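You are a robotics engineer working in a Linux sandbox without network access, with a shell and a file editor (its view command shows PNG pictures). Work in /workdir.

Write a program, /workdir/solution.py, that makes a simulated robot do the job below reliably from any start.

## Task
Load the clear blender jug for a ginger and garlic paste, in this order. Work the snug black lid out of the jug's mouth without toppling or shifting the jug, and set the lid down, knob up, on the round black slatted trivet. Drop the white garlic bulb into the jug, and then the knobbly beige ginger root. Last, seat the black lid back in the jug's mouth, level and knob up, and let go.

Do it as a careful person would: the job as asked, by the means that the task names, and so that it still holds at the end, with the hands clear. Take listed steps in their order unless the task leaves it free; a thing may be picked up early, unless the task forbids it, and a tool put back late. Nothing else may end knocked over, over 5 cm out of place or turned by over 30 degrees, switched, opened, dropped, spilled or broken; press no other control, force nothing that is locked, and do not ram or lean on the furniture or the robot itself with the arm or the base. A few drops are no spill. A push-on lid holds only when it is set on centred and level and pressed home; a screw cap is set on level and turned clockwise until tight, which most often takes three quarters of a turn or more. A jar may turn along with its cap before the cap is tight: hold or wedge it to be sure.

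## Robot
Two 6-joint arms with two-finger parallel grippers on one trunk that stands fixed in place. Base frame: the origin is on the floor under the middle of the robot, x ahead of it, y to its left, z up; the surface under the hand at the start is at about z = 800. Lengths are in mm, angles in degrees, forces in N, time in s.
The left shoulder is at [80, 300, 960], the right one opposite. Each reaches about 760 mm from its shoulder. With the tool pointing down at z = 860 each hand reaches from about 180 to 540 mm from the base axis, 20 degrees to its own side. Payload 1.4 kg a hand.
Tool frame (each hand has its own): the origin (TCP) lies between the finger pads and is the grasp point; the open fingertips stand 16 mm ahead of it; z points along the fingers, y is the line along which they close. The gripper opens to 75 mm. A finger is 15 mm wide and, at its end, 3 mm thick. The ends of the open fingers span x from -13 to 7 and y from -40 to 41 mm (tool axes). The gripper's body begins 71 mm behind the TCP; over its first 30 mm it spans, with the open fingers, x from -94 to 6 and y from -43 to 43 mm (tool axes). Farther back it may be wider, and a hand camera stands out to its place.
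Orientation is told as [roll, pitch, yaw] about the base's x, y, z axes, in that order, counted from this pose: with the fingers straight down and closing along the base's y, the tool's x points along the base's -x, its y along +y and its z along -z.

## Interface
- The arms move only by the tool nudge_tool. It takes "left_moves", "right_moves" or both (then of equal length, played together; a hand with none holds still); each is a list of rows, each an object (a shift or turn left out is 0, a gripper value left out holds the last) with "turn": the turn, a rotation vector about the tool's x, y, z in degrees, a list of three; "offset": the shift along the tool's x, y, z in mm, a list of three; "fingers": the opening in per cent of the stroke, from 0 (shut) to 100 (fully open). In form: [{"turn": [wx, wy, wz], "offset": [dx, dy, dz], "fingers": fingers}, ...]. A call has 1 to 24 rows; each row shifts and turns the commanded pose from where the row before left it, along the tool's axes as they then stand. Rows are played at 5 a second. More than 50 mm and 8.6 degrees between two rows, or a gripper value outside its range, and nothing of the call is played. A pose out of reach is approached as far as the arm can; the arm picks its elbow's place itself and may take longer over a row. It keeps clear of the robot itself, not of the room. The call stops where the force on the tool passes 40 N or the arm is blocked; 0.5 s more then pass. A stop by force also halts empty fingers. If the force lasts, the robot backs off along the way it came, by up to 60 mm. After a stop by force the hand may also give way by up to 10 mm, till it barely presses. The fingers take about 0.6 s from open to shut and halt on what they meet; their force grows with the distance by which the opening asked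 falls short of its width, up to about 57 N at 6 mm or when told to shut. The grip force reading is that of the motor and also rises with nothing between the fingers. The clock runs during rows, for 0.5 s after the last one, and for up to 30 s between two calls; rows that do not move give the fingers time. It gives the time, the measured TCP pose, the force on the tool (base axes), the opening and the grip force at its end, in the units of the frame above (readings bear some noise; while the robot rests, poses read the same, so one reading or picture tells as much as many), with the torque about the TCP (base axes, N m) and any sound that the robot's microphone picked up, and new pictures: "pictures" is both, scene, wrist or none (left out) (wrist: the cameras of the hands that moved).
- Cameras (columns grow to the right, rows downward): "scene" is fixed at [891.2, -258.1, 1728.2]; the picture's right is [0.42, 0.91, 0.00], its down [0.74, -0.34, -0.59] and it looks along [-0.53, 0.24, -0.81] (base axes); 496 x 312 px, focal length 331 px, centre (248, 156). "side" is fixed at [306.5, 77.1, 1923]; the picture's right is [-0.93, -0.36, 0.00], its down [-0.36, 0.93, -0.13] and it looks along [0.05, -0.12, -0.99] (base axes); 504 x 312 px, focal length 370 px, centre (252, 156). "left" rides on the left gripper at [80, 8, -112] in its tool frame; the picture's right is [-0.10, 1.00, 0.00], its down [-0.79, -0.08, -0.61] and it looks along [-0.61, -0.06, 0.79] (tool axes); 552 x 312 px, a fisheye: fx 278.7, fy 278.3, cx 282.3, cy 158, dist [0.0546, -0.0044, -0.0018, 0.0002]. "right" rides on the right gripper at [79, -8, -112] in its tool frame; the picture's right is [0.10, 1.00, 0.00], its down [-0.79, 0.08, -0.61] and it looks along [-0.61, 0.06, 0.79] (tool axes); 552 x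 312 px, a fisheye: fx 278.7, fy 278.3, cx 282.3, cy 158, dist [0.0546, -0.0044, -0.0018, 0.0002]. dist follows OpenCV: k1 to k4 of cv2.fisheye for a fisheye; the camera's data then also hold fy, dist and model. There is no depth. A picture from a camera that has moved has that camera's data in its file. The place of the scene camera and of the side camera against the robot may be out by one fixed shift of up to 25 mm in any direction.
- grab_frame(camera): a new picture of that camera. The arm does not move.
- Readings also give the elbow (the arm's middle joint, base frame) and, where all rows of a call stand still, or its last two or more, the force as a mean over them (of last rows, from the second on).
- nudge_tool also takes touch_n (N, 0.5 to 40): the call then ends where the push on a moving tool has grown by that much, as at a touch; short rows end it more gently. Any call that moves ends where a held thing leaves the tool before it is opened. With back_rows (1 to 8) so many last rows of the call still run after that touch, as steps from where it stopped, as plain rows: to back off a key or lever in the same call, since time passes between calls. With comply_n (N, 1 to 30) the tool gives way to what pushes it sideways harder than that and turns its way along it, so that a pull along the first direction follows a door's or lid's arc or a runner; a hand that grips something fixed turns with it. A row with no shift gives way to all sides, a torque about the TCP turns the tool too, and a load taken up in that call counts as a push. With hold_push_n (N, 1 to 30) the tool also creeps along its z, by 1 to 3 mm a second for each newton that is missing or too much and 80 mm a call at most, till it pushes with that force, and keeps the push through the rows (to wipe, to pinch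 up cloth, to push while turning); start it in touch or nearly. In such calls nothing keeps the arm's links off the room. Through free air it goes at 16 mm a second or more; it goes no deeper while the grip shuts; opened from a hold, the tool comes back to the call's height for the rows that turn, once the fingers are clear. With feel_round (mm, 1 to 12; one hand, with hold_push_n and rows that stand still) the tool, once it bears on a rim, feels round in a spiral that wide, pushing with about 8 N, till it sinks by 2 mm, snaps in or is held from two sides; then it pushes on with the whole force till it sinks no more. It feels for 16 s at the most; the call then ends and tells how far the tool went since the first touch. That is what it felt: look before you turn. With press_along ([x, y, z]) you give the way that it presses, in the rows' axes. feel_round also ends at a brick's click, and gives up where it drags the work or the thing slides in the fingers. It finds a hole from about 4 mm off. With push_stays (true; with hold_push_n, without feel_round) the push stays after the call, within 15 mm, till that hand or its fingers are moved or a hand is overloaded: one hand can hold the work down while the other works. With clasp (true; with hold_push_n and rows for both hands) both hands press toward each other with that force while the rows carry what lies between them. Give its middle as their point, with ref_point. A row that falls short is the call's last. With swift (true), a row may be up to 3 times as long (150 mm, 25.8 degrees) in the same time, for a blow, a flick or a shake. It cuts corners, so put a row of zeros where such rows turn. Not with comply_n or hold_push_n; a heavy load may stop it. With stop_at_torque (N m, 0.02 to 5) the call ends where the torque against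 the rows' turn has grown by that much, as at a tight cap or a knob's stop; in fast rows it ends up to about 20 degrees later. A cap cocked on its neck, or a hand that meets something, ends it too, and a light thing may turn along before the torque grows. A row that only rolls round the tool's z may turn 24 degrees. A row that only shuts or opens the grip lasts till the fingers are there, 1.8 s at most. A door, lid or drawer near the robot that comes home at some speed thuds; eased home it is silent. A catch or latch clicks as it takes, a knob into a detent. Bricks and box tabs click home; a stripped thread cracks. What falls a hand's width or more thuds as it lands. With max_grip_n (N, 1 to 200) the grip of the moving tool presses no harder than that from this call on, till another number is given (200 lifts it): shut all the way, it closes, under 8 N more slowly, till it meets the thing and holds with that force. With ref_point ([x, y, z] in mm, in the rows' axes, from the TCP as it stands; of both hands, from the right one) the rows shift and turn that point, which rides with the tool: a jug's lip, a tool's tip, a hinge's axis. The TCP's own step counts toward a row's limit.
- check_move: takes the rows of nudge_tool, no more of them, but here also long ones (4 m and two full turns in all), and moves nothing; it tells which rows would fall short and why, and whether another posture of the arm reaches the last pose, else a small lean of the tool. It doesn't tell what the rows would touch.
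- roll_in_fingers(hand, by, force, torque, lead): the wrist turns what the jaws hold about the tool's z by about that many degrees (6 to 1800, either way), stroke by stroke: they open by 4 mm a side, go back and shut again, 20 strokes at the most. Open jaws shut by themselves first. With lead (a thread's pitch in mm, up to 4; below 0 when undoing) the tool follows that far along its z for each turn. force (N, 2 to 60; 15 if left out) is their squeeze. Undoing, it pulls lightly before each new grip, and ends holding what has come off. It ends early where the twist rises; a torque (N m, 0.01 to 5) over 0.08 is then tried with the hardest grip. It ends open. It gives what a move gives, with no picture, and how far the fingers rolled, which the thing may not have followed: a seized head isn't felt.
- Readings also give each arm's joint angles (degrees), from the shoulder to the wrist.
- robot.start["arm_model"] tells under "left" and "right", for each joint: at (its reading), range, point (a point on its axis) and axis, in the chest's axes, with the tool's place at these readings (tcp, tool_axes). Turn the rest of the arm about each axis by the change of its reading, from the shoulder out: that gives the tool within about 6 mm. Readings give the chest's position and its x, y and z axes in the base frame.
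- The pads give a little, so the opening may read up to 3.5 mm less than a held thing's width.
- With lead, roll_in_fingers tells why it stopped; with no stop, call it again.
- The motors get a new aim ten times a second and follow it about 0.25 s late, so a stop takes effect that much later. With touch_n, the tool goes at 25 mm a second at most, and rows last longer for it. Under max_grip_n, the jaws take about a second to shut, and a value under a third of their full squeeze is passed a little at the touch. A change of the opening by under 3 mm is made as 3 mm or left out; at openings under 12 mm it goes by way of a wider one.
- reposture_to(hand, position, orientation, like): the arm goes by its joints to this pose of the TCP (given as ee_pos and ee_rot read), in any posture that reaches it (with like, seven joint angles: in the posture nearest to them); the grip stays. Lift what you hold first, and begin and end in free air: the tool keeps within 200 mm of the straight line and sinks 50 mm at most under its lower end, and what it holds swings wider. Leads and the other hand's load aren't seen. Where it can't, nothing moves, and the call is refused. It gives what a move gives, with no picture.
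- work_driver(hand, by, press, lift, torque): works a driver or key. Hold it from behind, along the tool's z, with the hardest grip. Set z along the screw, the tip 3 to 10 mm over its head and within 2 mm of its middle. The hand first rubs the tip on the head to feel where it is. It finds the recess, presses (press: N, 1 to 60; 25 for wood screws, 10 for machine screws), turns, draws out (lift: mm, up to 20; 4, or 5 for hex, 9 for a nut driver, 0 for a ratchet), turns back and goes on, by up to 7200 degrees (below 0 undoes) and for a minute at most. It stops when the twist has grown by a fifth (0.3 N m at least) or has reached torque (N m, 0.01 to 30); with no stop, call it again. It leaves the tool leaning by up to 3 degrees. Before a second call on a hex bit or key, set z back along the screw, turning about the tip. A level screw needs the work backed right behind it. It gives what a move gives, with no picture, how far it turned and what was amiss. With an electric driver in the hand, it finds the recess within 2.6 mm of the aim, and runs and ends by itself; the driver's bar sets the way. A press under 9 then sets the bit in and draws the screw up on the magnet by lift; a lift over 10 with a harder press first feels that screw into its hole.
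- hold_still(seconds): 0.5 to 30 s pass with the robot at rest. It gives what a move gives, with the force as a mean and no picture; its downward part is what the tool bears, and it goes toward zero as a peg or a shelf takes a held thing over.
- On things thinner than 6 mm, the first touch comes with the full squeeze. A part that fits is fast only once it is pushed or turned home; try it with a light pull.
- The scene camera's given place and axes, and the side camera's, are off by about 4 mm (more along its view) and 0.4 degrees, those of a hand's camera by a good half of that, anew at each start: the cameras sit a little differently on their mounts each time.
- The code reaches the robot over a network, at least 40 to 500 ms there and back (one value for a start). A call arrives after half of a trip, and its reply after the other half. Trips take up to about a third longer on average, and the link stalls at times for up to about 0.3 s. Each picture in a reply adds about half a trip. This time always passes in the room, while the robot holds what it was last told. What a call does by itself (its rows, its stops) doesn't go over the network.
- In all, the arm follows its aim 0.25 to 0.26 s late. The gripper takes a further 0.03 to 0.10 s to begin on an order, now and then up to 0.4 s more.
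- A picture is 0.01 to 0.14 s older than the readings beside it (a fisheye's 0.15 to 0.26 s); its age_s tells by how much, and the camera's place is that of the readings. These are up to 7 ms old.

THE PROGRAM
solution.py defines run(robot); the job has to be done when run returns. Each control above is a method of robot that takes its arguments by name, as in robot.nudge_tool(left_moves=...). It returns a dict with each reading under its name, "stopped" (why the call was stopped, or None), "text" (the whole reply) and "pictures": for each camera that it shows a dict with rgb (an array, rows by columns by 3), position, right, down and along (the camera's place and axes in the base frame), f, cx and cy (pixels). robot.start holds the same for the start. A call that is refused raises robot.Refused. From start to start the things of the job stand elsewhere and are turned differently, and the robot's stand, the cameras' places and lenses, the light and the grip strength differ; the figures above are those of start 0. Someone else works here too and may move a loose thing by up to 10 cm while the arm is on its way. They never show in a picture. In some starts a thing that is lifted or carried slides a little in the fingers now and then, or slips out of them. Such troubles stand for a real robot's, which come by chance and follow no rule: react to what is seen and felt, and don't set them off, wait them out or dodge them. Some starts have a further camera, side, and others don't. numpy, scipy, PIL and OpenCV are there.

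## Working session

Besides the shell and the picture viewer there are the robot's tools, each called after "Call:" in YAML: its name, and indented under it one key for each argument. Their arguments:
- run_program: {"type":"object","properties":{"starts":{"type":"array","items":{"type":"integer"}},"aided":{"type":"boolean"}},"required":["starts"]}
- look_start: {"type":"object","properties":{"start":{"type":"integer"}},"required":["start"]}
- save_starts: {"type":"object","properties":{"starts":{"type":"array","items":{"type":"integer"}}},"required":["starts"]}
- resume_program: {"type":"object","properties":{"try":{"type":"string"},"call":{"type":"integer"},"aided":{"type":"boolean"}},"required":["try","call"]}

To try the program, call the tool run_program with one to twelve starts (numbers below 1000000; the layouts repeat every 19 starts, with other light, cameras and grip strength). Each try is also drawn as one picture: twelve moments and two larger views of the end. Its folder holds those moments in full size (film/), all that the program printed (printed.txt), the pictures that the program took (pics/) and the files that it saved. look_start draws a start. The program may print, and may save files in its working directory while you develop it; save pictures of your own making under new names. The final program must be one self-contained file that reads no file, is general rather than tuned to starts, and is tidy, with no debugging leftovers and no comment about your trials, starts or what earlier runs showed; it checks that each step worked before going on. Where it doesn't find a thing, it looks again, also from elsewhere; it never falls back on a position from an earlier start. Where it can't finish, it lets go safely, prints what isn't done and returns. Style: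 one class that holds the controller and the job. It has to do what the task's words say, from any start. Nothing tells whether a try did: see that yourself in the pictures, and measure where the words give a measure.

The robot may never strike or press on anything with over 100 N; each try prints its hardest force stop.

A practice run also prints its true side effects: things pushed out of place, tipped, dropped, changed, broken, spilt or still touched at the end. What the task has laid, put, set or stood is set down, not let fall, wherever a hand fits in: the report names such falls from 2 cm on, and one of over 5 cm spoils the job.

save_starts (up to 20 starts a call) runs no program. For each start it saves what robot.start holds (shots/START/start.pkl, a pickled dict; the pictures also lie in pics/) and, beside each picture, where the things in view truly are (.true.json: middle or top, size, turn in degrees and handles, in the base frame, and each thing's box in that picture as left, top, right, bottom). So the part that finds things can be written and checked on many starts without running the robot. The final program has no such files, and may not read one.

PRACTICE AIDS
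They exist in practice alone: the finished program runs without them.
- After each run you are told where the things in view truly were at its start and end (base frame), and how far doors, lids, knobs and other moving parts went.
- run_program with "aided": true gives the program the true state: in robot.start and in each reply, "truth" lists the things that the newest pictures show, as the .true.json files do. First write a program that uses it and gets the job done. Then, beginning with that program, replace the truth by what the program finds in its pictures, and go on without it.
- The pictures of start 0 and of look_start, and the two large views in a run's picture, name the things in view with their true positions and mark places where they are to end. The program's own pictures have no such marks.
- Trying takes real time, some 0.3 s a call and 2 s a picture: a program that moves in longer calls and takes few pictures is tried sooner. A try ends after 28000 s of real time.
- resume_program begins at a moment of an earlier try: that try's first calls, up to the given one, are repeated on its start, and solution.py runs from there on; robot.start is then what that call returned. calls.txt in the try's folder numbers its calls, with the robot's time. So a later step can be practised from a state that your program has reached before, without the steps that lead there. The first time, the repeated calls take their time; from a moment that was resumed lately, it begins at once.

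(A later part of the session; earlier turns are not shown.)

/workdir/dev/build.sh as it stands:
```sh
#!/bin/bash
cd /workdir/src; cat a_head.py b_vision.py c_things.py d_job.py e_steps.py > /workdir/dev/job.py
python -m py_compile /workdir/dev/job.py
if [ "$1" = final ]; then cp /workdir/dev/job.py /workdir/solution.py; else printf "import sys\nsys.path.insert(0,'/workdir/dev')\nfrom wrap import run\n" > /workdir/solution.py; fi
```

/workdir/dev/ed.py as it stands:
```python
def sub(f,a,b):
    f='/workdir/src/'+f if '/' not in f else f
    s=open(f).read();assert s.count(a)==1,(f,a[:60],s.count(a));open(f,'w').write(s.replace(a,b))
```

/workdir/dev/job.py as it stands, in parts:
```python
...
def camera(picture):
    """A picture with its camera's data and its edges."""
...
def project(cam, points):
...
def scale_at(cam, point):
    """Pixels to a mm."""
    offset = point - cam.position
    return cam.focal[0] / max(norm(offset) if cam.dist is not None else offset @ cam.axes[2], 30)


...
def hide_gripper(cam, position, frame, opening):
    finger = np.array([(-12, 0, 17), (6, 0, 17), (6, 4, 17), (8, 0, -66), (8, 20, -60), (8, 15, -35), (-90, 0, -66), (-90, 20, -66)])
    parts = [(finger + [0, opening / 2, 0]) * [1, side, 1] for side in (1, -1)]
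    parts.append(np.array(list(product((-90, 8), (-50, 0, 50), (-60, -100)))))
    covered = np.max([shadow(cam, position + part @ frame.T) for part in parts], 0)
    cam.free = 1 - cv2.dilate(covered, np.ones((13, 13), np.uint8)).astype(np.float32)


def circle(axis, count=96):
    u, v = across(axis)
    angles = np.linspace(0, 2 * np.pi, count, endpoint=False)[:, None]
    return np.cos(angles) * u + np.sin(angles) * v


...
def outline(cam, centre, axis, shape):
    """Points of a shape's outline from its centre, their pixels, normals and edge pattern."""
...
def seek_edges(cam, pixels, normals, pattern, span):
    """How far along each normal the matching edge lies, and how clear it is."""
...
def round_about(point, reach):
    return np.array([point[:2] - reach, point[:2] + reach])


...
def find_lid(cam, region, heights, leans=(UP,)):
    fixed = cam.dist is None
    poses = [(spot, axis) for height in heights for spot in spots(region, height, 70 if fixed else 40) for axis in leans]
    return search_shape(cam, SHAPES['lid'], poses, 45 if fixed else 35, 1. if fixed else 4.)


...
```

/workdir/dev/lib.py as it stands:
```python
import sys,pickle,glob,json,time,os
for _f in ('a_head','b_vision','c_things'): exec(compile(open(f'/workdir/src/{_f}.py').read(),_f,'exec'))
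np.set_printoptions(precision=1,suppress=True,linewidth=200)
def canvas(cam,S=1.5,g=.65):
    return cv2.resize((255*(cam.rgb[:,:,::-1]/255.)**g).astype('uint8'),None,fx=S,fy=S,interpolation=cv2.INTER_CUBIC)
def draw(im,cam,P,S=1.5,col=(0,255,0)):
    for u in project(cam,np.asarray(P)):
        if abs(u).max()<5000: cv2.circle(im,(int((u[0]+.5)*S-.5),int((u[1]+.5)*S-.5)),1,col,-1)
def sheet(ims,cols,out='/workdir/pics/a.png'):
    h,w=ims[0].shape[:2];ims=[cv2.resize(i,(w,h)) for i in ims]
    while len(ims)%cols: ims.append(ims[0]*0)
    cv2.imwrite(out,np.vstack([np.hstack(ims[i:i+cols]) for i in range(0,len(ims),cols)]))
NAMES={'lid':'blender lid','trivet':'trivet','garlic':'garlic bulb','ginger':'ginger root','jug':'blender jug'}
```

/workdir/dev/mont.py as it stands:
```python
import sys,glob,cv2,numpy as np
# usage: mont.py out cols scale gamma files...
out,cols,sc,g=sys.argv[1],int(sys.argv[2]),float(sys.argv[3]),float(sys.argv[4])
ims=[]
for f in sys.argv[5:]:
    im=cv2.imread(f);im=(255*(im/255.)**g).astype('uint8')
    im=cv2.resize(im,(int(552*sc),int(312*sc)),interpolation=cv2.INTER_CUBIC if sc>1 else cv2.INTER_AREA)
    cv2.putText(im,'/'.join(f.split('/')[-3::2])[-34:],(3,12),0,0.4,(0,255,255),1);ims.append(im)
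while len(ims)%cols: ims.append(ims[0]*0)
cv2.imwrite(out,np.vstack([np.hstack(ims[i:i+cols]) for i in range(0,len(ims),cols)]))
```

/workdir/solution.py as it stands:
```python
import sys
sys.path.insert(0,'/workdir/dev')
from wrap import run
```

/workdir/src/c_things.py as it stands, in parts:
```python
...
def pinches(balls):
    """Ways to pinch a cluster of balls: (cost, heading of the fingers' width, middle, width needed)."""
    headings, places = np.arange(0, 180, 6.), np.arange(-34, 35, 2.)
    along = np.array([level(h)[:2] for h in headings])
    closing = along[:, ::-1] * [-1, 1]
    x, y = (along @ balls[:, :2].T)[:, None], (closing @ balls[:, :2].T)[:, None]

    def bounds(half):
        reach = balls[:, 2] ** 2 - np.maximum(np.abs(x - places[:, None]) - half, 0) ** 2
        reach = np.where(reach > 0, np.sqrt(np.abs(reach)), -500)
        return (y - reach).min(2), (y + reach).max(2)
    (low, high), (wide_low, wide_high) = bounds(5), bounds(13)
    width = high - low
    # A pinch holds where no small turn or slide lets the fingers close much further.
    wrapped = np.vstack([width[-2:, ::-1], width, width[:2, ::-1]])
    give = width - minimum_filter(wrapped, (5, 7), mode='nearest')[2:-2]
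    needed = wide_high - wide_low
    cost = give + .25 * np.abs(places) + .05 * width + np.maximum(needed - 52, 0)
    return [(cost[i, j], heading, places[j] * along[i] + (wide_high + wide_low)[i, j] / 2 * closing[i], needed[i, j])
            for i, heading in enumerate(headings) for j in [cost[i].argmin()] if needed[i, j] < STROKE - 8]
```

```bash
cd /workdir; cut -c1-210 runs/007_start2/log.txt; python dev/mont.py pics/a.png 3 1.0 0.7 $(ls runs/007_start2/pics/*.png | tail -9)
```

```text
  1   1.7   glide l [398.3 299.7 976. ] miss [-1.4  0.5  0.3] F [-4.0, -0.7, -2.8] 
  2   3.4   glide r [ 394.2 -302.5  975. ] miss [-2.5 -0.4  0.7] F [-3.5, -0.1, -2.3] 
  4   7.7   travel l [ 418.8  216.2 1170.6] tilt 72 
  5   8.5 mount left [ 2.4 -1.6 -4.5]
  7  13.0   travel r [ 419.2 -215.7 1170.7] tilt 72 
  8  13.8 mount right [ 1.5 -1.1 -2.3]
  9  16.8   travel l [ 299.  402. 1090.] tilt 25 
 10  19.7   travel r [ 298.1 -401.8 1089.7] tilt 25 
 13  23.4   travel l [ 368.4  107.3 1122.2] tilt 39 
 14  24.2   see lid left sc 0.69 d 358 raw-true [ 3.5 -9.6 13.2] lean 3.8 est-true [4.9 2.8 0.4] NEW
 15  25.9   travel l [ 439.6   61.8 1094.5] tilt 38 
 16  26.7   see lid left sc 0.64 d 268 raw-true [2.7 4.3 1.4] lean 1.4 est-true [4.2 5.8 0.4]
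 17  30.0   travel l [ 299.3  400.3 1091.2] tilt 25 
 18  33.1   travel r [ 388.7  -85.9 1122.2] tilt 39 
 19  33.9   see lid right sc 0.70 d 338 raw-true [  2.7 -19.9 -24.5] lean 4.3 est-true [5.5 2.7 0.4]
 20  35.6   travel r [ 438.9  -59.1 1094.9] tilt 38 
 21  36.4   see lid right sc 0.67 d 276 raw-true [7.7 3.6 3.3] lean 0.9 est-true [8.6 5.8 0.4]
 22  39.8   travel r [ 298.  -400.2 1090.2] tilt 25 
 23  39.8   see lid scene sc 0.72 d 870 raw-true [-13.5  11.    8.3] lean 0.1 est-true [5.5 6.8 0.5]
 24  39.8   see lid side sc 0.67 d 949 raw-true [ -5.7   8.7 -15.9] lean 0.1 est-true [4.2 7.1 0.5]
 24  39.8 prepare [] -> True lid:[ 530     0  1004.6]/0 jug:[ 530     0  1005.5]/0
 27  43.4   travel l [407.9 256.2 969.1] tilt 12 
 28  44.2   see trivet left sc 0.59 d 294 raw-true [-0.8  8.3 -2. ] lean 1.7 est-true [-0.8  8.  -0.1] NEW
 29  46.6   travel l [ 390.3   95.3 1124.3] tilt 40 
 30  47.4   see lid left sc 0.63 d 334 raw-true [4.3 5.7 1.9] lean 1.1 est-true [3.9 7.5 0.6]
 30  47.4 lid_tilt ['left'] -> 48 lid:[ 530     0  1004.6]/0 jug:[ 530     0  1005.5]/0
 31  48.4   fingers 75.0 -> 75.0 0.1
 32  50.2   travel l [ 463.6   49.  1085.4] tilt 48 
 33  51.0   see lid left sc 0.66 d 231 raw-true [3.6 9.  1. ] lean 0.4 est-true [3.8 7.9 0.6]
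 34  52.5   glide l [ 496.9   30.6 1059.9] miss [0.1 0.3 0.1] F [-6.4, 2.9, -2.5] 
 35  53.4   see lid left sc 0.54 d 185 raw-true [ 1.9 10.6  1.9] lean 0.7 est-true [3.7 8.3 0.7]
 36  54.7   glide l [ 516.9   18.6 1043.4] miss [0.7 0.9 1.3] F [-6.4, 3.2, -3.7] 
 37  55.5   see lid left sc 0.52 d 159 raw-true [2.8 8.2 0.8] lean 0.2 est-true [3.5 8.3 0.7]
 38  57.0   glide l [ 528.    11.7 1039.2] miss [-0.3 -0.2  0.7] F [-6.2, 3.7, -3.7] 
 39  58.5   glide l [ 528.    11.7 1034.2] miss [ 1.9 -1.1  0.2] F [2.8, -1.0, 1.3] 
 40  59.7   glide l [ 528.    11.7 1034.2] miss [ 0.7 -0.3  0.3] F [4.0, -2.2, 0.5] 
 41  61.4   fingers 0 -> 51.0 59.4
 42  62.3   held [17.8  0.7 23.6] ax [-42.8  -0.2 -38.1] sc 0.54 est-true [1.1 6.6 1. ] lean 0.2 lid:[ 532     3  1004.6]/0 jug:[ 530     0  1005.5]/0
 43  64.8   glide l [ 528.2   11.9 1054.6] miss [-3.7  1.  -5.7] F [-4.3, 2.1, -4.6] 
 44  66.7   glide l [ 528.2   11.9 1082.6] miss [-1.9  1.5 -4.7] F [6.4, -4.3, 5.5] 
 45  67.5   held [17.7  1.2 23.8] ax [-42.6   0.  -38.3] sc 0.38 est-true [3.6 8.1 0.7] lean 1.4 lid:[ 528     4  1047.6]/1 jug:[ 530     0  1005.5]/0
 45  67.5 take_lid ['left'] -> True lid:[ 528     4  1047.6]/1 jug:[ 530     0  1005.5]/0
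 46  70.7   glide l [ 419.1  249.9 1082. ] miss [-3.8  1.4 -4.2] F [3.2, -0.5, 3.0] 
 47  72.9   glide l [419.1 249.9 918.9] miss [-4.6  0.6 -5. ] F [0.0, -0.3, 3.0] 
 48  74.6   glide l [468.6 243.1 883.9] miss [-5.1  1.4 -6. ] F [-4.8, 0.4, -0.7] 
 49  75.4   held [17.9 -0.4 23.8] ax [-43.1  -0.1 -37.7] sc 0.43 est-true [-3.5  8.7  0.1] lean 2.0 lid:[472  235  848.6]/1 jug:[ 530     0  1005.5]/0
 50  76.9   glide l [468.7 244.8 867. ] miss [-3.7  1.4 -4. ] F [-0.1, -0.9, 1.7] 
 51  78.2   glide l [468.7 244.8 867. ] miss [-3.3 -0.2 -3.5] F [-1.1, 0.4, -0.5] 
 52  79.4   glide l [468.7 244.8 867. ] miss [-0.9  0.9 -2. ] F [-1.7, 0.1, -2.2] 
 53  81.0   glide l [468.7 244.8 856. ] miss [ 1.6 -0.2  4.2] F [-0.6, 1.8, 5.1] 
 54  82.0   fingers 75.0 -> 74.9 0.0
 55  83.7   glide l [464.5 245.3 879.1] miss [-0.4  0.4 -2.6] F [-0.3, -0.1, -2.3] 
 56  85.3   glide l [444.2 248.  911.7] miss [ 0.4  0.5 -1.6] F [3.0, -0.5, -1.5] 
 57  86.1   see lid left sc 0.58 d 186 raw-true [-4.9  9.1  2.7] lean 0.6 est-true [-5.9  8.9  0.6] NEW
 57  86.1 open_jug [] -> True lid:[481  237  829.6]/0 jug:[ 530     0  1005.5]/0
 58  88.9   travel l [ 299.4  398.8 1089.6] tilt 25 
 61  92.2   travel r [ 416.7 -196.7  972.1] tilt 12 
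 62  93.0   see garlic right sc 0.84 d 299 raw-true [ 4.6  9.  -2.2] lean 0.0 est-true [ 3.9  8.7 -1. ] NEW
 63  93.9   fingers 75.0 -> 75.0 0.0
 63  93.9   plan [ 459.3 -185.2  820.7] z [ 14.3   4.  -55.3] closing 102 open 61
 64  95.6   travel r [ 449.9 -186.9  895.5] tilt 15 
 65  96.5   see garlic right sc 0.76 d 220 raw-true [ 8.2 10.4 -3.4] lean 0.0 est-true [ 5.5  9.6 -1.1]
 65  96.5   plan [ 460.4 -181.4  820.7] z [ 14.3   4.  -55.3] closing 96 open 61
 66  98.0   fingers 60.87119154832539 -> 61.0 0.1
 67  99.6   glide r [ 455.7 -182.8  857.9] miss [-0.4 -0.7  0.8] F [-1.1, -0.8, 1.8] 
 68 101.4   glide r [ 460.4 -181.4  820.7] miss [0.3 0.3 3. ] F [0.5, 0.7, 4.8] 
 70 105.4   fingers 0 -> 0.0 4.9
 71 107.6   glide r [ 451.6 -185.1  896.1] miss [-1.9  0.1 -3.2] F [0.0, -0.4, -2.2] 
 73 109.7   fingers 75.0 -> 74.9 0.1
 74 111.4   glide r [ 448.8 -184.7  919.7] miss [-1.8 -0.5 -3. ] F [2.9, 0.8, -2.8] 
 75 113.0   glide r [ 442.  -186.6  960.8] miss [-1.9 -0.2 -3.3] F [-0.7, -0.1, -2.8] 
 75 113.0 load ['garlic'] -> False lid:[481  237  829.6]/0 jug:[ 530     0  1005.5]/0
 76 115.7   travel r [ 299.3 -399.  1089.3] tilt 25 
 76 115.7 END cpu 5 err [ 0.1  0.3  0.4  0.9  2.7 -1.7] [ 1.4 -0.9 -0.7 -2.  -1.4 -1. ]
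```

View /workdir/pics/a.png

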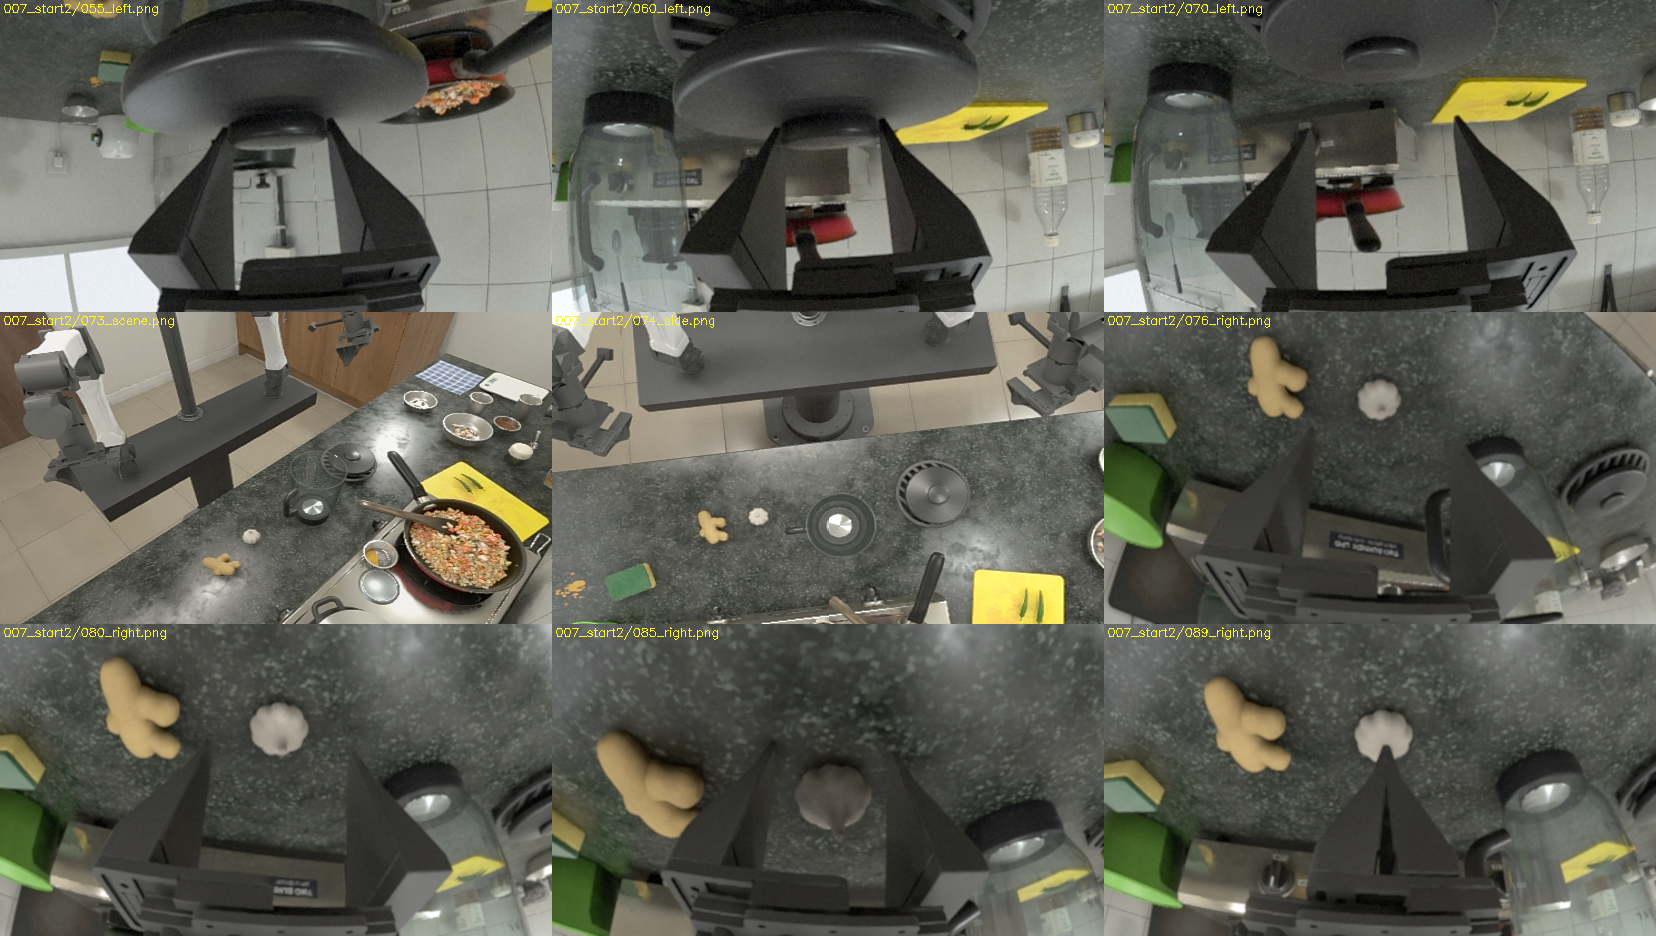

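```bash
cd /workdir/dev && python - <<'E'
from ed import sub
sub('c_things.py',"    width = high - low\n","    width = np.maximum(high - low, 0)\n")
sub('c_things.py',"+ np.maximum(needed - 52, 0)\n","+ np.maximum(needed - 52, 0) + 100 * (width < 20)\n")
E
./build.sh
```

```text
(no output)
```

Call:
run_program:
  starts: [2,7]
  aided: true

```text
start 2: the program ran to its end; ended at 187 s after 120 calls; force stops 0; side effects: none; picture: runs/008_start2/film.png
truly, at the start (base frame, mm): blender lid middle [530.0, 0.0, 1012.0], turned -90.0 degrees; trivet middle [476.0, 234.0, 809.0], turned -139.0 degrees; garlic bulb middle [483.0, -188.0, 821.0], turned -51.0 degrees; blender jug middle [530.0, -25.0, 903.0], turned -90.0 degrees; ginger root middle [494.0, -299.0, 815.0], turned 19.0 degrees; sponge middle [610.0, -500.0, 816.0]; right burner knob middle [707.0, -294.0, 868.0], turned to 0.0 degrees (shut 0.0, open 180.0); left burner knob middle [707.0, 50.0, 868.0], turned to 0.0 degrees (shut 0.0, open 180.0); jackfruit seed middle [628.0, 615.0, 811.0], turned -47.0 degrees; chilli middle [780.0, 400.0, 816.0], turned -20.0 degrees; husk bowl middle [450.0, 700.0, 818.0], turned -90.0 degrees; jackfruit seed middle [663.0, 608.0, 810.0], turned -7.0 degrees; seed husk middle [432.0, 706.0, 808.0], turned 80.0 degrees; seed husk middle [462.0, 714.0, 808.0], turned -70.0 degrees; chilli middle [795.0, 435.0, 816.0], turned -14.0 degrees; jackfruit seed bowl middle [660.0, 645.0, 825.0], turned -90.0 degrees
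truly, at the end (base frame, mm): blender lid middle [482.0, 234.0, 837.0], turned -66.0 degrees; trivet middle [476.0, 234.0, 809.0], turned -139.0 degrees; garlic bulb middle [562.0, -11.0, 846.0], turned -8.0 degrees; blender jug middle [530.0, -25.0, 903.0], turned -90.0 degrees; ginger root middle [533.0, 22.0, 854.0], turned 12.0 degrees; sponge middle [610.0, -500.0, 816.0]; husk bowl middle [450.0, 700.0, 818.0], turned -90.0 degrees
truly, parts that move: right burner knob turns from 0 (shut) to 180 (open) degrees: 0 at the start, 0 to 0 on the way, 0 at the end; left burner knob turns from 0 (shut) to 180 (open) degrees: 0 at the start, 0 to 0 on the way, 0 at the end
Not done: seat the lid in the jug

start 7: the program ran to its end; ended at 107 s after 60 calls; force stops 0; side effects: none; picture: runs/008_start7/film.png
truly, at the start (base frame, mm): blender lid middle [580.0, -50.0, 1012.0], turned -90.0 degrees; trivet middle [437.0, 141.0, 809.0], turned -6.0 degrees; garlic bulb middle [459.0, -89.0, 821.0], turned -121.0 degrees; blender jug middle [580.0, -75.0, 903.0], turned -90.0 degrees; ginger root middle [536.0, -290.0, 815.0], turned 91.0 degrees; seed husk middle [504.0, 634.0, 808.0], turned 10.0 degrees; right burner knob middle [757.0, -344.0, 868.0], turned to 0.0 degrees (shut 0.0, open 180.0); sponge middle [660.0, -550.0, 816.0]; husk bowl middle [500.0, 650.0, 818.0], turned -90.0 degrees; seed husk middle [482.0, 656.0, 808.0], turned 80.0 degrees; seed husk middle [512.0, 664.0, 808.0], turned -70.0 degrees; jackfruit seed middle [700.0, 573.0, 812.0], turned 0.0 degrees; jackfruit seed bowl middle [710.0, 595.0, 825.0], turned -90.0 degrees; chilli middle [830.0, 350.0, 816.0], turned -20.0 degrees
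truly, at the end (base frame, mm): blender lid middle [444.0, 140.0, 837.0], turned -79.0 degrees; trivet middle [437.0, 141.0, 809.0], turned -6.0 degrees; garlic bulb middle [459.0, -89.0, 821.0], turned -121.0 degrees; blender jug middle [580.0, -75.0, 903.0], turned -90.0 degrees; ginger root middle [536.0, -290.0, 815.0], turned 91.0 degrees; husk bowl middle [500.0, 650.0, 818.0], turned -90.0 degrees
truly, parts that move: right burner knob turns from 0 (shut) to 180 (open) degrees: 0 at the start, 0 to 0 on the way, 0 at the end; left burner knob turns from 0 (shut) to 180 (open) degrees: 0 at the start, 0 to 0 on the way, 0 at the end
Not done: drop the garlic into the jug; drop the ginger into the jug; seat the lid in the jug
```

```bash
cd /workdir; awk '$1>=62' runs/008_start2/log.txt | grep -v glide | cut -c1-170; echo; awk '$1>=36' runs/008_start7/log.txt | cut -c1-170;  python dev/mont.py pics/a.png 4 0.75 0.7 $(ls runs/008_start2/pics/*.png | tail -19) $(ls runs/008_start7/pics/*.png | tail -1)
```

```text
 62  92.9   see garlic right sc 0.83 d 298 raw-true [ 4.   8.8 -1.9] lean 0.0 est-true [ 3.5  8.6 -1. ] NEW
 63  93.8   fingers 75.0 -> 75.0 0.1
 63  93.8   plan [ 486.2 -179.5  822. ] z [  9.6   2.7 -56.4] closing 72 open 72
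 64  96.4   travel r [ 480.4 -179.8  897.2] tilt 10 
 65  97.3   see garlic right sc 0.68 d 201 raw-true [ 6.8 12.5 -0.1] lean 0.0 est-true [ 5.9 11.2 -1.1]
 65  97.3   plan [ 488.6 -176.9  822. ] z [  9.6   2.7 -56.4] closing 72 open 72
 66  98.6   fingers 72.0 -> 72.0 0.1
 73 108.1   fingers 0 -> 44.4 28.3
 76 116.0   travel r [ 533.4    7.8 1095.1] tilt 52 
 82 123.2 SOUND heard: thud
 82 123.2   fingers 75.0 -> 75.0 0.1
 84 127.5   travel r [ 412.6  -71.8 1074.3] tilt 32 
 85 128.3 load ['garlic'] -> True lid:[482  234  829.6]/0 jug:[ 530     0  1005.5]/0
 86 131.6   travel r [ 299.1 -401.1 1088.9] tilt 25 
 89 134.2   travel r [ 424.6 -288.9  965.7] tilt 11 
 90 135.1   see ginger right sc 0.91 d 302 raw-true [11.1  9.2  0. ] lean 0.0 est-true [11.1  9.2  0. ] NEW
 91 136.0   fingers 75.0 -> 75.0 0.0
 91 136.0   plan [ 479.6 -295.6  820. ] z [  0.    0.  -57.3] closing 108 open 75
 92 138.0   travel r [ 477.1 -295.1  895.8] tilt 0 
 93 138.8   see ginger right sc 0.89 d 219 raw-true [12.6 11.4  0. ] lean 0.0 est-true [12.  10.6  0. ]
 93 138.8   plan [ 480.8 -295.2  820. ] z [  0.    0.  -57.3] closing 108 open 74
 94 140.0   fingers 73.62381134211685 -> 75.0 0.0
 98 147.2   fingers 0 -> 29.1 29.0
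101 156.0   travel r [ 532.6    9.4 1091.3] tilt 51 
108 165.3 SOUND heard: thud
108 165.3   fingers 75.0 -> 74.8 0.0
110 169.8   travel r [ 411.8  -71.1 1075.3] tilt 32 
111 170.7 load ['ginger'] -> True lid:[482  234  829.6]/0 jug:[ 530     0  1005.5]/0
112 173.9   travel r [ 299.5 -399.2 1089.2] tilt 25 
113 176.2   travel l [407.2 253.3 980.3] tilt 11 
114 177.0   see lid left sc 0.45 d 291 raw-true [-5.1 11.4  2.6] lean 0.3 est-true [-5.3 11.1  0.7]
114 177.0 lid_tilt ['left'] -> 48 lid:[482  234  829.6]/0 jug:[ 530     0  1005.5]/0
115 177.9   fingers 75.0 -> 74.8 0.1
116 180.2   travel l [397.2 256.5 910.8] tilt 48 
117 181.1   see lid left sc 0.47 d 230 raw-true [-6.8 11.1  1.7] lean 0.7 est-true [-5.9 11.2  0.8]
119 183.4 take_lid ['left'] -> False lid:[482  234  829.6]/0 jug:[ 530     0  1005.5]/0
119 183.4 close_jug [] -> False lid:[482  234  829.6]/0 jug:[ 530     0  1005.5]/0
120 186.4   travel l [ 300.1  399.  1088.9] tilt 25 
120 186.4 END cpu 9 err [-0.1  0.3  0.6  0.8  2.6 -1.6] [ 1.2 -0.7 -0.8 -2.1 -1.9 -1.6]

 36  59.9   fingers 0 -> 50.8 60.2
 37  60.9   held [19.6 -0.1 18.4] ax [-49.3  -0.  -29.1] sc 0.59 est-true [1.2 3.6 1.5] lean 0.9 lid:[ 581   -49  1004.6]/0 jug:[ 580   -50  1005.5]/0
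 38  63.7   glide l [ 577.   -41.8 1052.2] miss [-2.6  2.  -8.9] F [-4.9, 4.0, -2.3] 
 39  65.9   glide l [ 577.   -41.8 1080.2] miss [-2.   1.  -7.3] F [-5.8, 5.3, -5.5] 
 40  67.0   held [19.1 -1.1 19.7] ax [-49.4   0.3 -29. ] sc 0.47 est-true [2.3 2.5 0.9] lean 0.9 lid:[ 578   -48  1045.6]/2 jug:[ 580   -50  1005.5]/0
 40  67.0 take_lid ['left'] -> True lid:[ 578   -48  1045.6]/2 jug:[ 580   -50  1005.5]/0
 41  70.6   glide l [ 387.1  168.7 1079.4] miss [-2.3  0.5 -5.9] F [2.8, -2.7, 2.8] 
 42  73.1   glide l [387.1 168.7 916.3] miss [-2.5  3.2 -7.2] F [-1.8, -0.8, 2.6] 
 43  74.9   glide l [433.4 149.9 881.3] miss [-4.5  3.4 -6.6] F [-6.0, 2.8, 1.1] 
 44  75.9   held [19.5  0.1 18.5] ax [-49.4   0.2 -28.9] sc 0.51 est-true [-1.1  4.2  2.5] lean 1.7 lid:[435  147  845.6]/2 jug:[ 580   -50  1005.5]/0
 45  77.7   glide l [434.1 148.4 864. ] miss [-3.6 -0.  -4. ] F [0.4, 0.2, -1.2] 
 46  79.1   glide l [434.1 148.4 864. ] miss [-2.   0.3 -2.5] F [3.0, -0.9, 0.3] 
 47  80.5   glide l [434.1 148.4 864. ] miss [-2.   1.2 -2.7] F [-1.3, -0.9, -2.2] 
 48  82.0   glide l [434.1 148.4 864. ] miss [-0.2 -0.6 -0.7] F [-0.1, 0.3, 0.2] 
 49  84.0   glide l [434.1 148.4 853. ] miss [ 3.  -1.1  5.3] F [-1.4, 1.2, 4.8] 
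 50  85.2   fingers 75.0 -> 74.8 0.1
 51  87.0   glide l [430.7 150.2 876.6] miss [-2.6  1.2 -3.5] F [1.7, -1.3, -2.4] 
 52  88.8   glide l [408.9 159.1 904.8] miss [-0.7  0.  -0.7] F [3.1, -1.5, -2.2] 
 53  89.8   see lid left sc 0.51 d 183 raw-true [-0.5  4.6  4.1] lean 0.7 est-true [-2.7  5.5  0.7] NEW
 53  89.8 open_jug [] -> True lid:[444  140  829.6]/0 jug:[ 580   -50  1005.5]/0
 54  93.2   travel l [ 299.1  401.8 1090. ] tilt 25 
 57  97.6   travel r [ 400.9 -119.5  973.1] tilt 12 
 58  98.6   see garlic right sc 0.82 d 303 raw-true [ 3.8  4.8 -6. ] lean 0.0 est-true [ 1.2  3.2 -1.1] NEW
 59  99.8   fingers 75.0 -> 75.0 0.2
 59  99.8   plan NONE
 59  99.8 load ['garlic'] -> False lid:[444  140  829.6]/0 jug:[ 580   -50  1005.5]/0
 60 106.5   travel r [ 298.7 -399.3 1090.1] tilt 25 
 60 106.5 END cpu 8 err [-0.8  0.7  0.2  0.6  0.1 -3.1] [ 0.8 -0.6 -0.5 -1.6  0.6 -1.1]
```

View /workdir/pics/a.png

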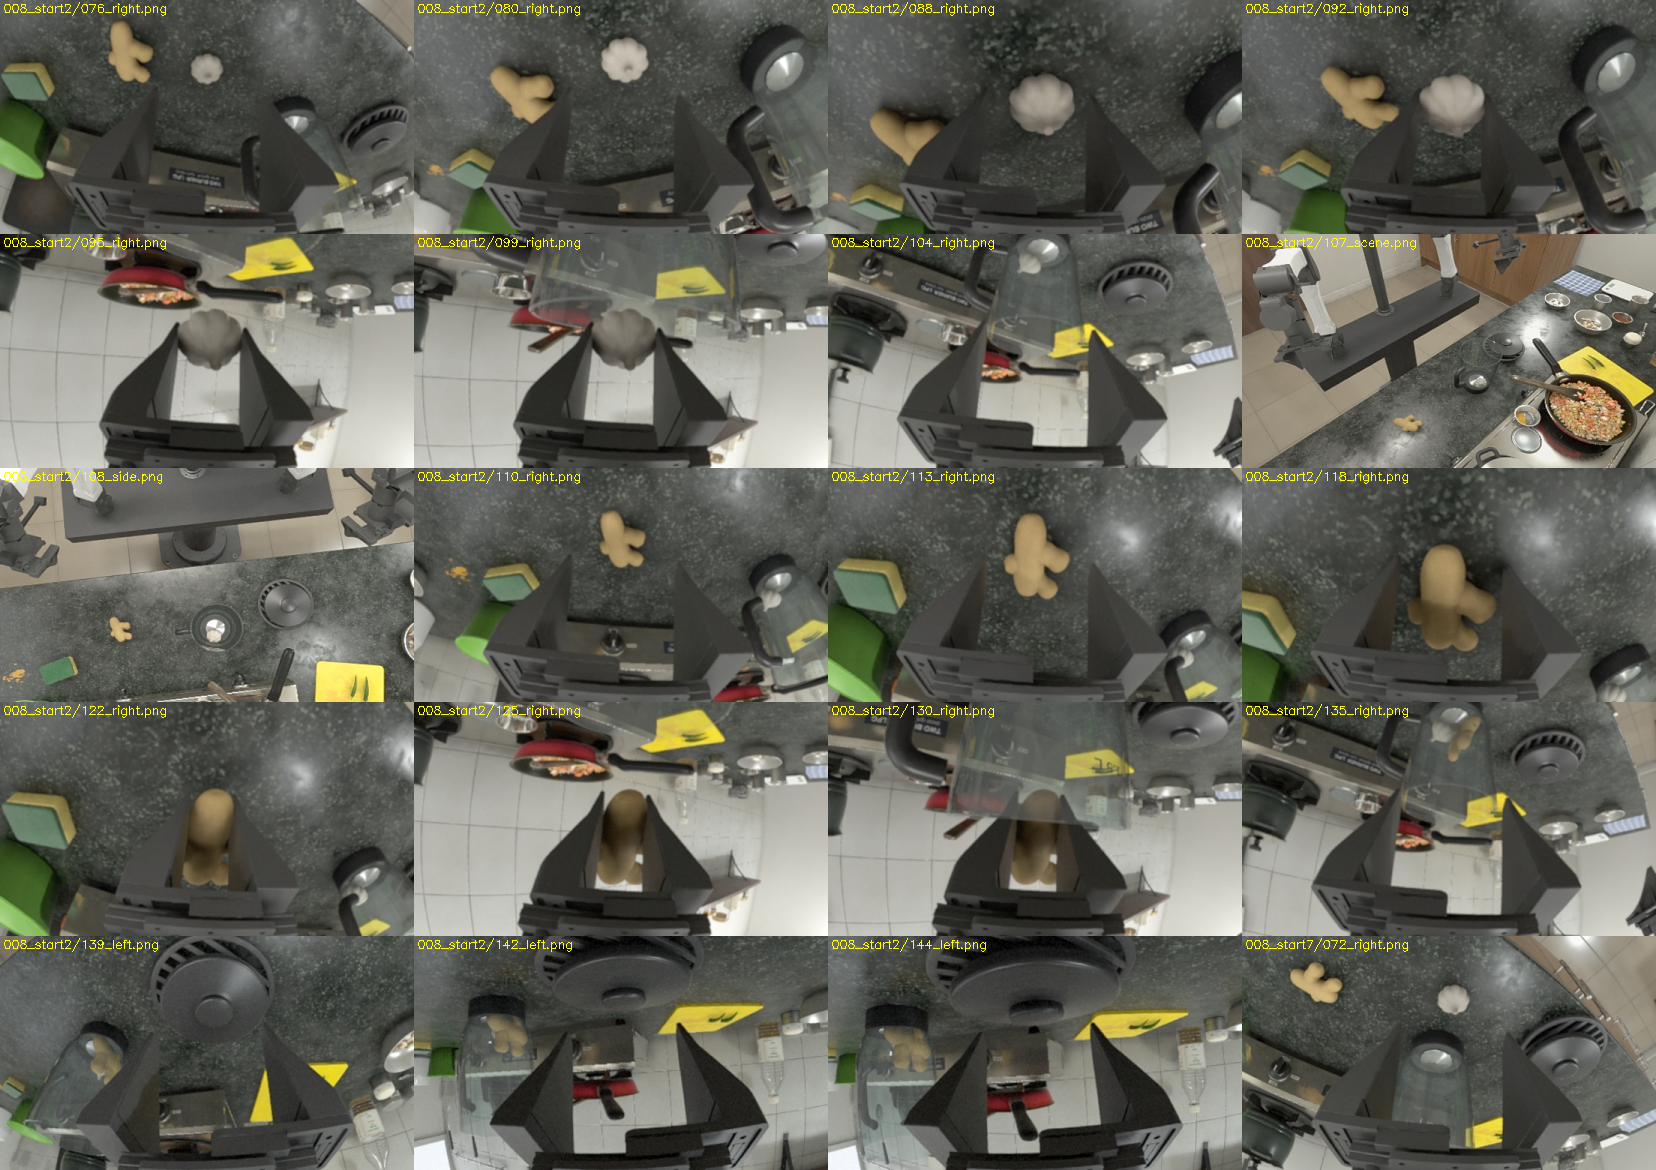

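```bash
cd /workdir/dev; ls ../runs/008_start2/pics | head -30 | tr '\n' ' '; cat >> lib.py <<'E'
def cams(run):
    D=pickle.load(open(f'/workdir/runs/{run}/log.pkl','rb'));fs=sorted(f for f in glob.glob(f'/workdir/runs/{run}/pics/*.png') if not os.path.basename(f).startswith('000'))
    assert len(fs)==len(D['cams']),(len(fs),len(D['cams']))
    for f,d in zip(fs,D['cams']): d['file']=f
    return D
def load(d,p=None):
    cam=camera(dict(rgb=cv2.imread(d['file'])[:,:,::-1],position=d['position'],right=d['axes'][0],down=d['axes'][1],along=d['axes'][2],f=d['focal'][0],fy=d['focal'][1],cx=d['middle'][0],cy=d['middle'][1],dist=d['dist']))
    for k,v in d.items(): setattr(cam,k,v)
    if 'pose' in d: hide_gripper(cam,*d['pose'],d['w'])
    return cam
def crop(im,cam,p,half,S,size=330):
    u=(project(cam,np.asarray(p,float))+.5)*S;h=int(half*scale_at(cam,np.asarray(p,float))*S)
    return cv2.resize(cv2.getRectSubPix(im,(2*h,2*h),(float(u[0]),float(u[1]))),(size,size),interpolation=cv2.INTER_AREA)
E
cat > j1.py <<'E'
from lib import *
D=cams('008_start2');ims=[];S=4
jug=[d['places']['jug'] for d in D['cams'] if 'jug' in d['places']][8]
for d in D['cams']:
    n=os.path.basename(d['file'])[:3]
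    if d['source'] in HANDS and n<'045' and n>'012' or n in('060','073','074','080','104'):
        cam=load(d);j=d['places'].get('jug',jug);b=np.r_[j[:2],800]
        if abs(project(cam,b+[0,0,20])-[276,156]).max()>280 or project(cam,b)[1]<-10: continue
        im=canvas(cam,S,.55)
        for r,z in((56,0),(56,28),(28,30),(68,205)): draw(im,cam,b+[0,0,z]+r*circle(UP,48),S)
        draw(im,cam,[b+[0,-108,z] for z in range(80,180,10)],S,(0,0,255))
        c=crop(im,cam,b+[0,-20,90],150,S,410);cv2.putText(c,n,(3,12),0,.5,(0,255,255));ims.append(c)
print(len(ims));sheet(ims[:12],4)
E
python j1.py
```

```text
000_left.json 000_left.png 000_right.json 000_right.png 000_scene.json 000_scene.png 000_side.json 000_side.png 006_left.json 006_left.png 010_right.json 010_right.png 014_scene.json 014_scene.png 015_side.json 015_side.png 017_left.json 017_left.png 020_left.json 020_left.png 024_right.json 024_right.png 026_right.json 026_right.png 029_scene.json 029_scene.png 030_side.json 030_side.png 031_scene.json 031_scene.png 6
```

View /workdir/pics/a.png

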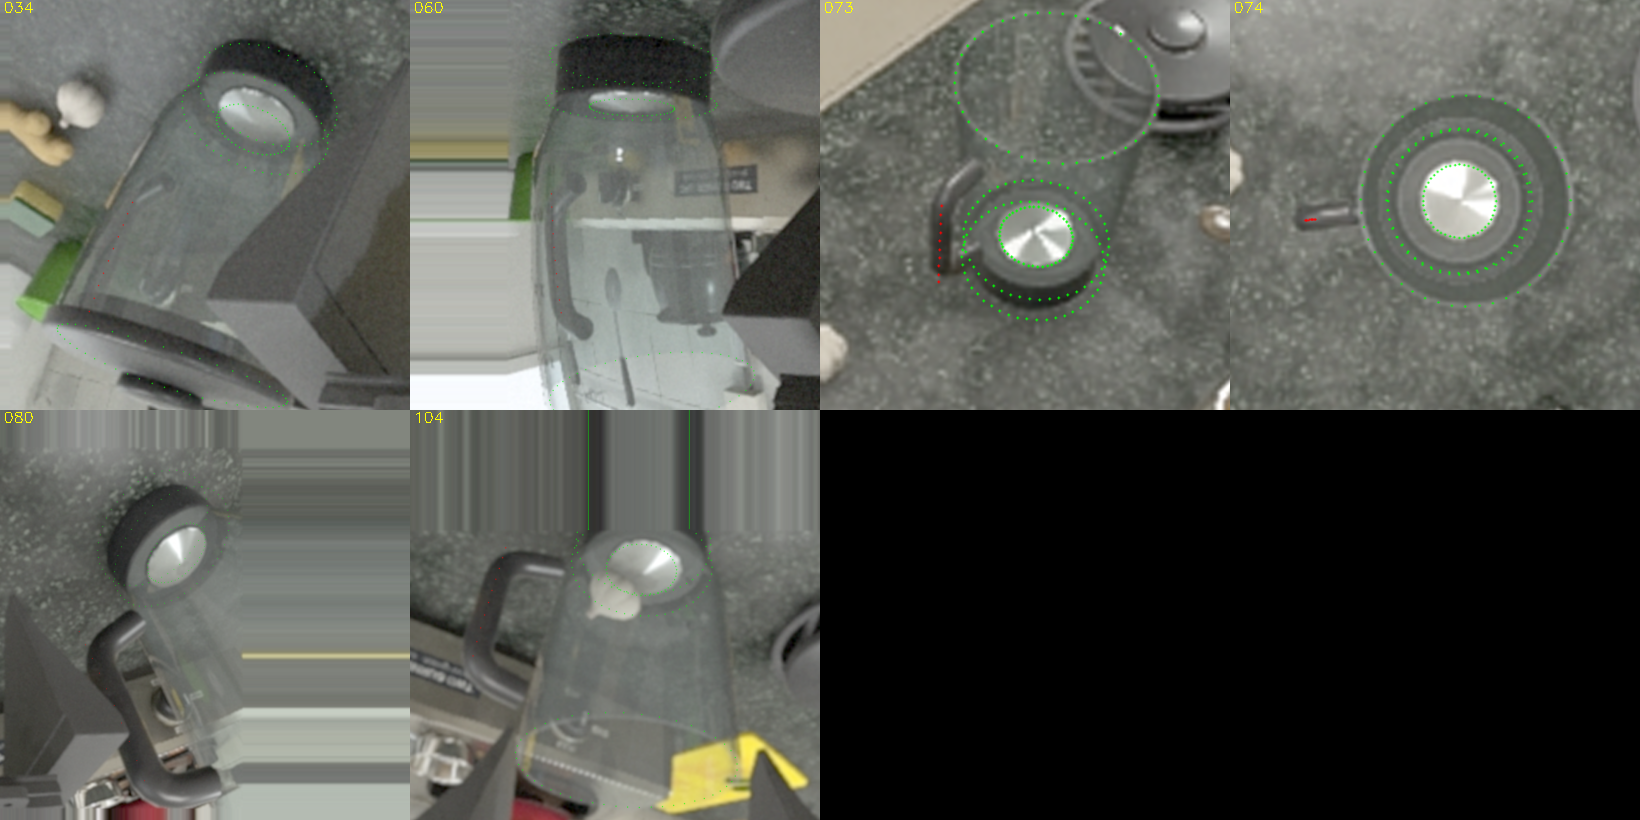

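```bash
cd /workdir/dev; cat > j2.py <<'E'
from lib import *
ims=[];S=3
for run,ns in(('008_start2',('070','139','142','144','055','060')),):
  D=cams(run)
  for d in D['cams']:
    n=os.path.basename(d['file'])[:3]
    if n in ns:
        cam=load(d);g=d['places'].get('lid',D['cams'][-1]['places']['lid'])
        if n in('055','060'): g=d['pose'][0]+d['pose'][1]@[17.8,0,23.6]
        seen=max(find_lid(cam,round_about(g,10),[g[2]]),key=lambda s:s.score)
        im=canvas(cam,S,.5);P,px,N,pat=outline(cam,seen.centre,seen.axis,SHAPES['lid']);gap,w=seek_edges(cam,px,N,pat,2.5);ok=w*np.exp(-.5*(gap/1.2)**2)
        for u,o in zip(px,ok): cv2.circle(im,tuple(((u+.5)*S).astype(int).tolist()),2,(0,int(255*min(1,o*1.5)),int(255*max(0,1-o*1.5))),-1)
        im=im[:190*S,100*S:470*S].copy();cv2.putText(im,n+' %.2f'%seen.score,(3,22),0,.8,(0,255,255));ims.append(cv2.resize(im,None,fx=.72,fy=.72,interpolation=cv2.INTER_AREA))
sheet(ims,2)
E
python j2.py
```

```text
(no output)
```

View /workdir/pics/a.png

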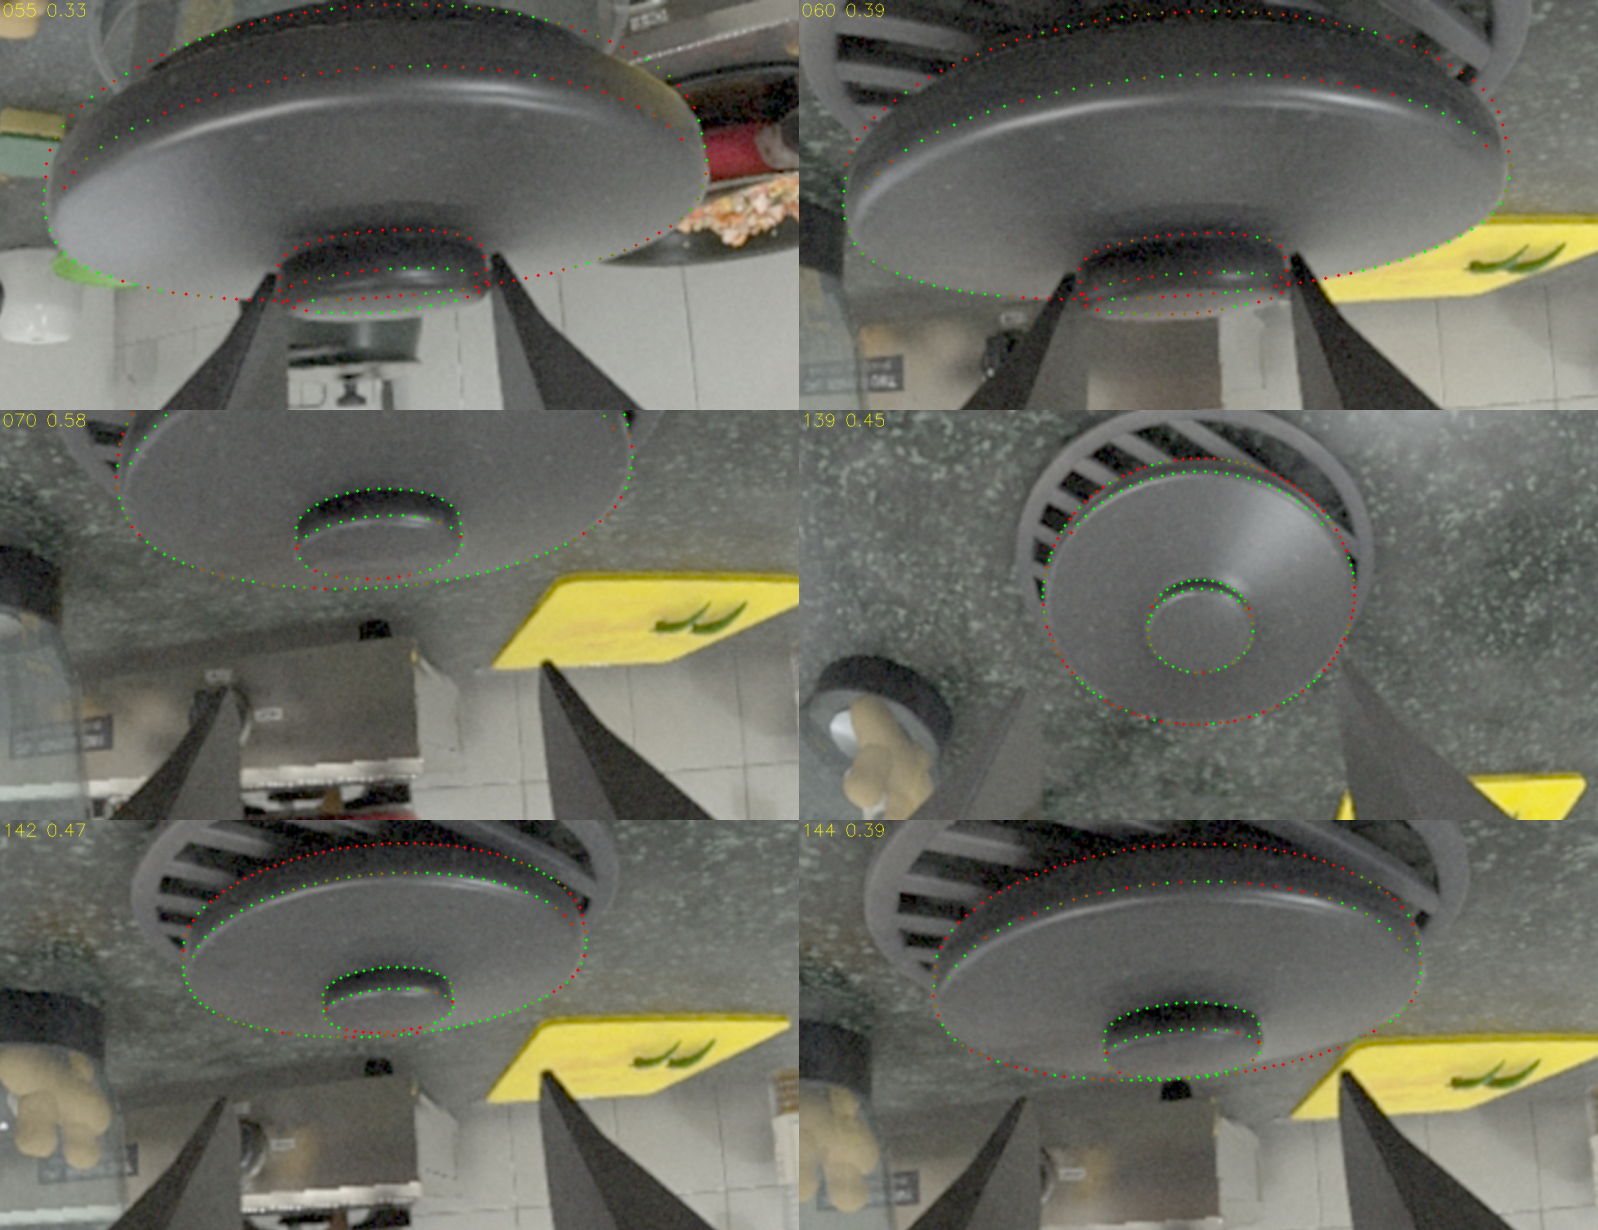

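```bash
cd /workdir/dev; cat > m1.py <<'E'
from lib import *
np.set_printoptions(precision=2)
for run in sys.argv[1:]:
  D=pickle.load(open(f'/workdir/runs/{run}/log.pkl','rb'))
  for hand in HANDS:
    for load in(False,True):
        M=[m for m in D['moves'] if m['hand']==hand and m['synced'] and m['load']==load]
        if not M: continue
        lag=np.array([m['cmd']-m['q'] for m in M]);dq=np.array([m['path'][-1]-m['path'][max(0,len(m['path'])-4)] for m in M])
        f=lambda k:np.array([np.median(lag[k[:,j],j]) if k[:,j].any() else np.nan for j in range(6)])
        p,n=f(dq>.7),f(dq<-.7)
        print(run,hand,'load' if load else 'free',len(M),'bias',(p+n)/2,'fric',(p-n)/2,'rms miss',np.sqrt(np.mean([(m['q']-m['want'])**2 for m in M],0)))
E
python m1.py 008_start2 008_start7
```

```text
008_start2 left free 20 bias [-0.03  0.04 -0.08  0.2    nan   nan] fric [0.21 0.54 0.66 0.35  nan  nan] rms miss [0.11 0.25 0.34 0.39 0.2  0.21]
008_start2 left load 9 bias [  nan -0.12 -0.28 -0.76   nan   nan] fric [ nan 0.44 0.44 0.43  nan  nan] rms miss [0.08 0.26 0.29 0.65 0.12 0.13]
008_start2 right free 22 bias [-0.06  0.13 -0.21  0.09   nan -0.1 ] fric [0.13 0.58 0.69 0.32  nan 0.31] rms miss [0.16 0.27 0.47 0.35 0.2  0.22]
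008_start2 right load 11 bias [  nan -0.32 -0.17 -0.24   nan   nan] fric [ nan 0.73 0.14 0.42  nan  nan] rms miss [0.09 0.54 0.61 0.54 0.23 0.08]
008_start7 left free 13 bias [ 0.17 -0.03  0.11 -0.07   nan   nan] fric [0.19 0.56 0.43 0.31  nan  nan] rms miss [0.16 0.17 0.22 0.33 0.19 0.22]
008_start7 left load 10 bias [  nan -0.22 -0.15 -0.92   nan   nan] fric [ nan 0.63 0.55 0.41  nan  nan] rms miss [0.21 0.33 0.38 0.86 0.2  0.17]
008_start7 right free 7 bias [ 0.08 -0.05  0.21 -0.01   nan   nan] fric [0.19 0.6  0.69 0.26  nan  nan] rms miss [0.2  0.29 0.4  0.39 0.3  0.18]
```

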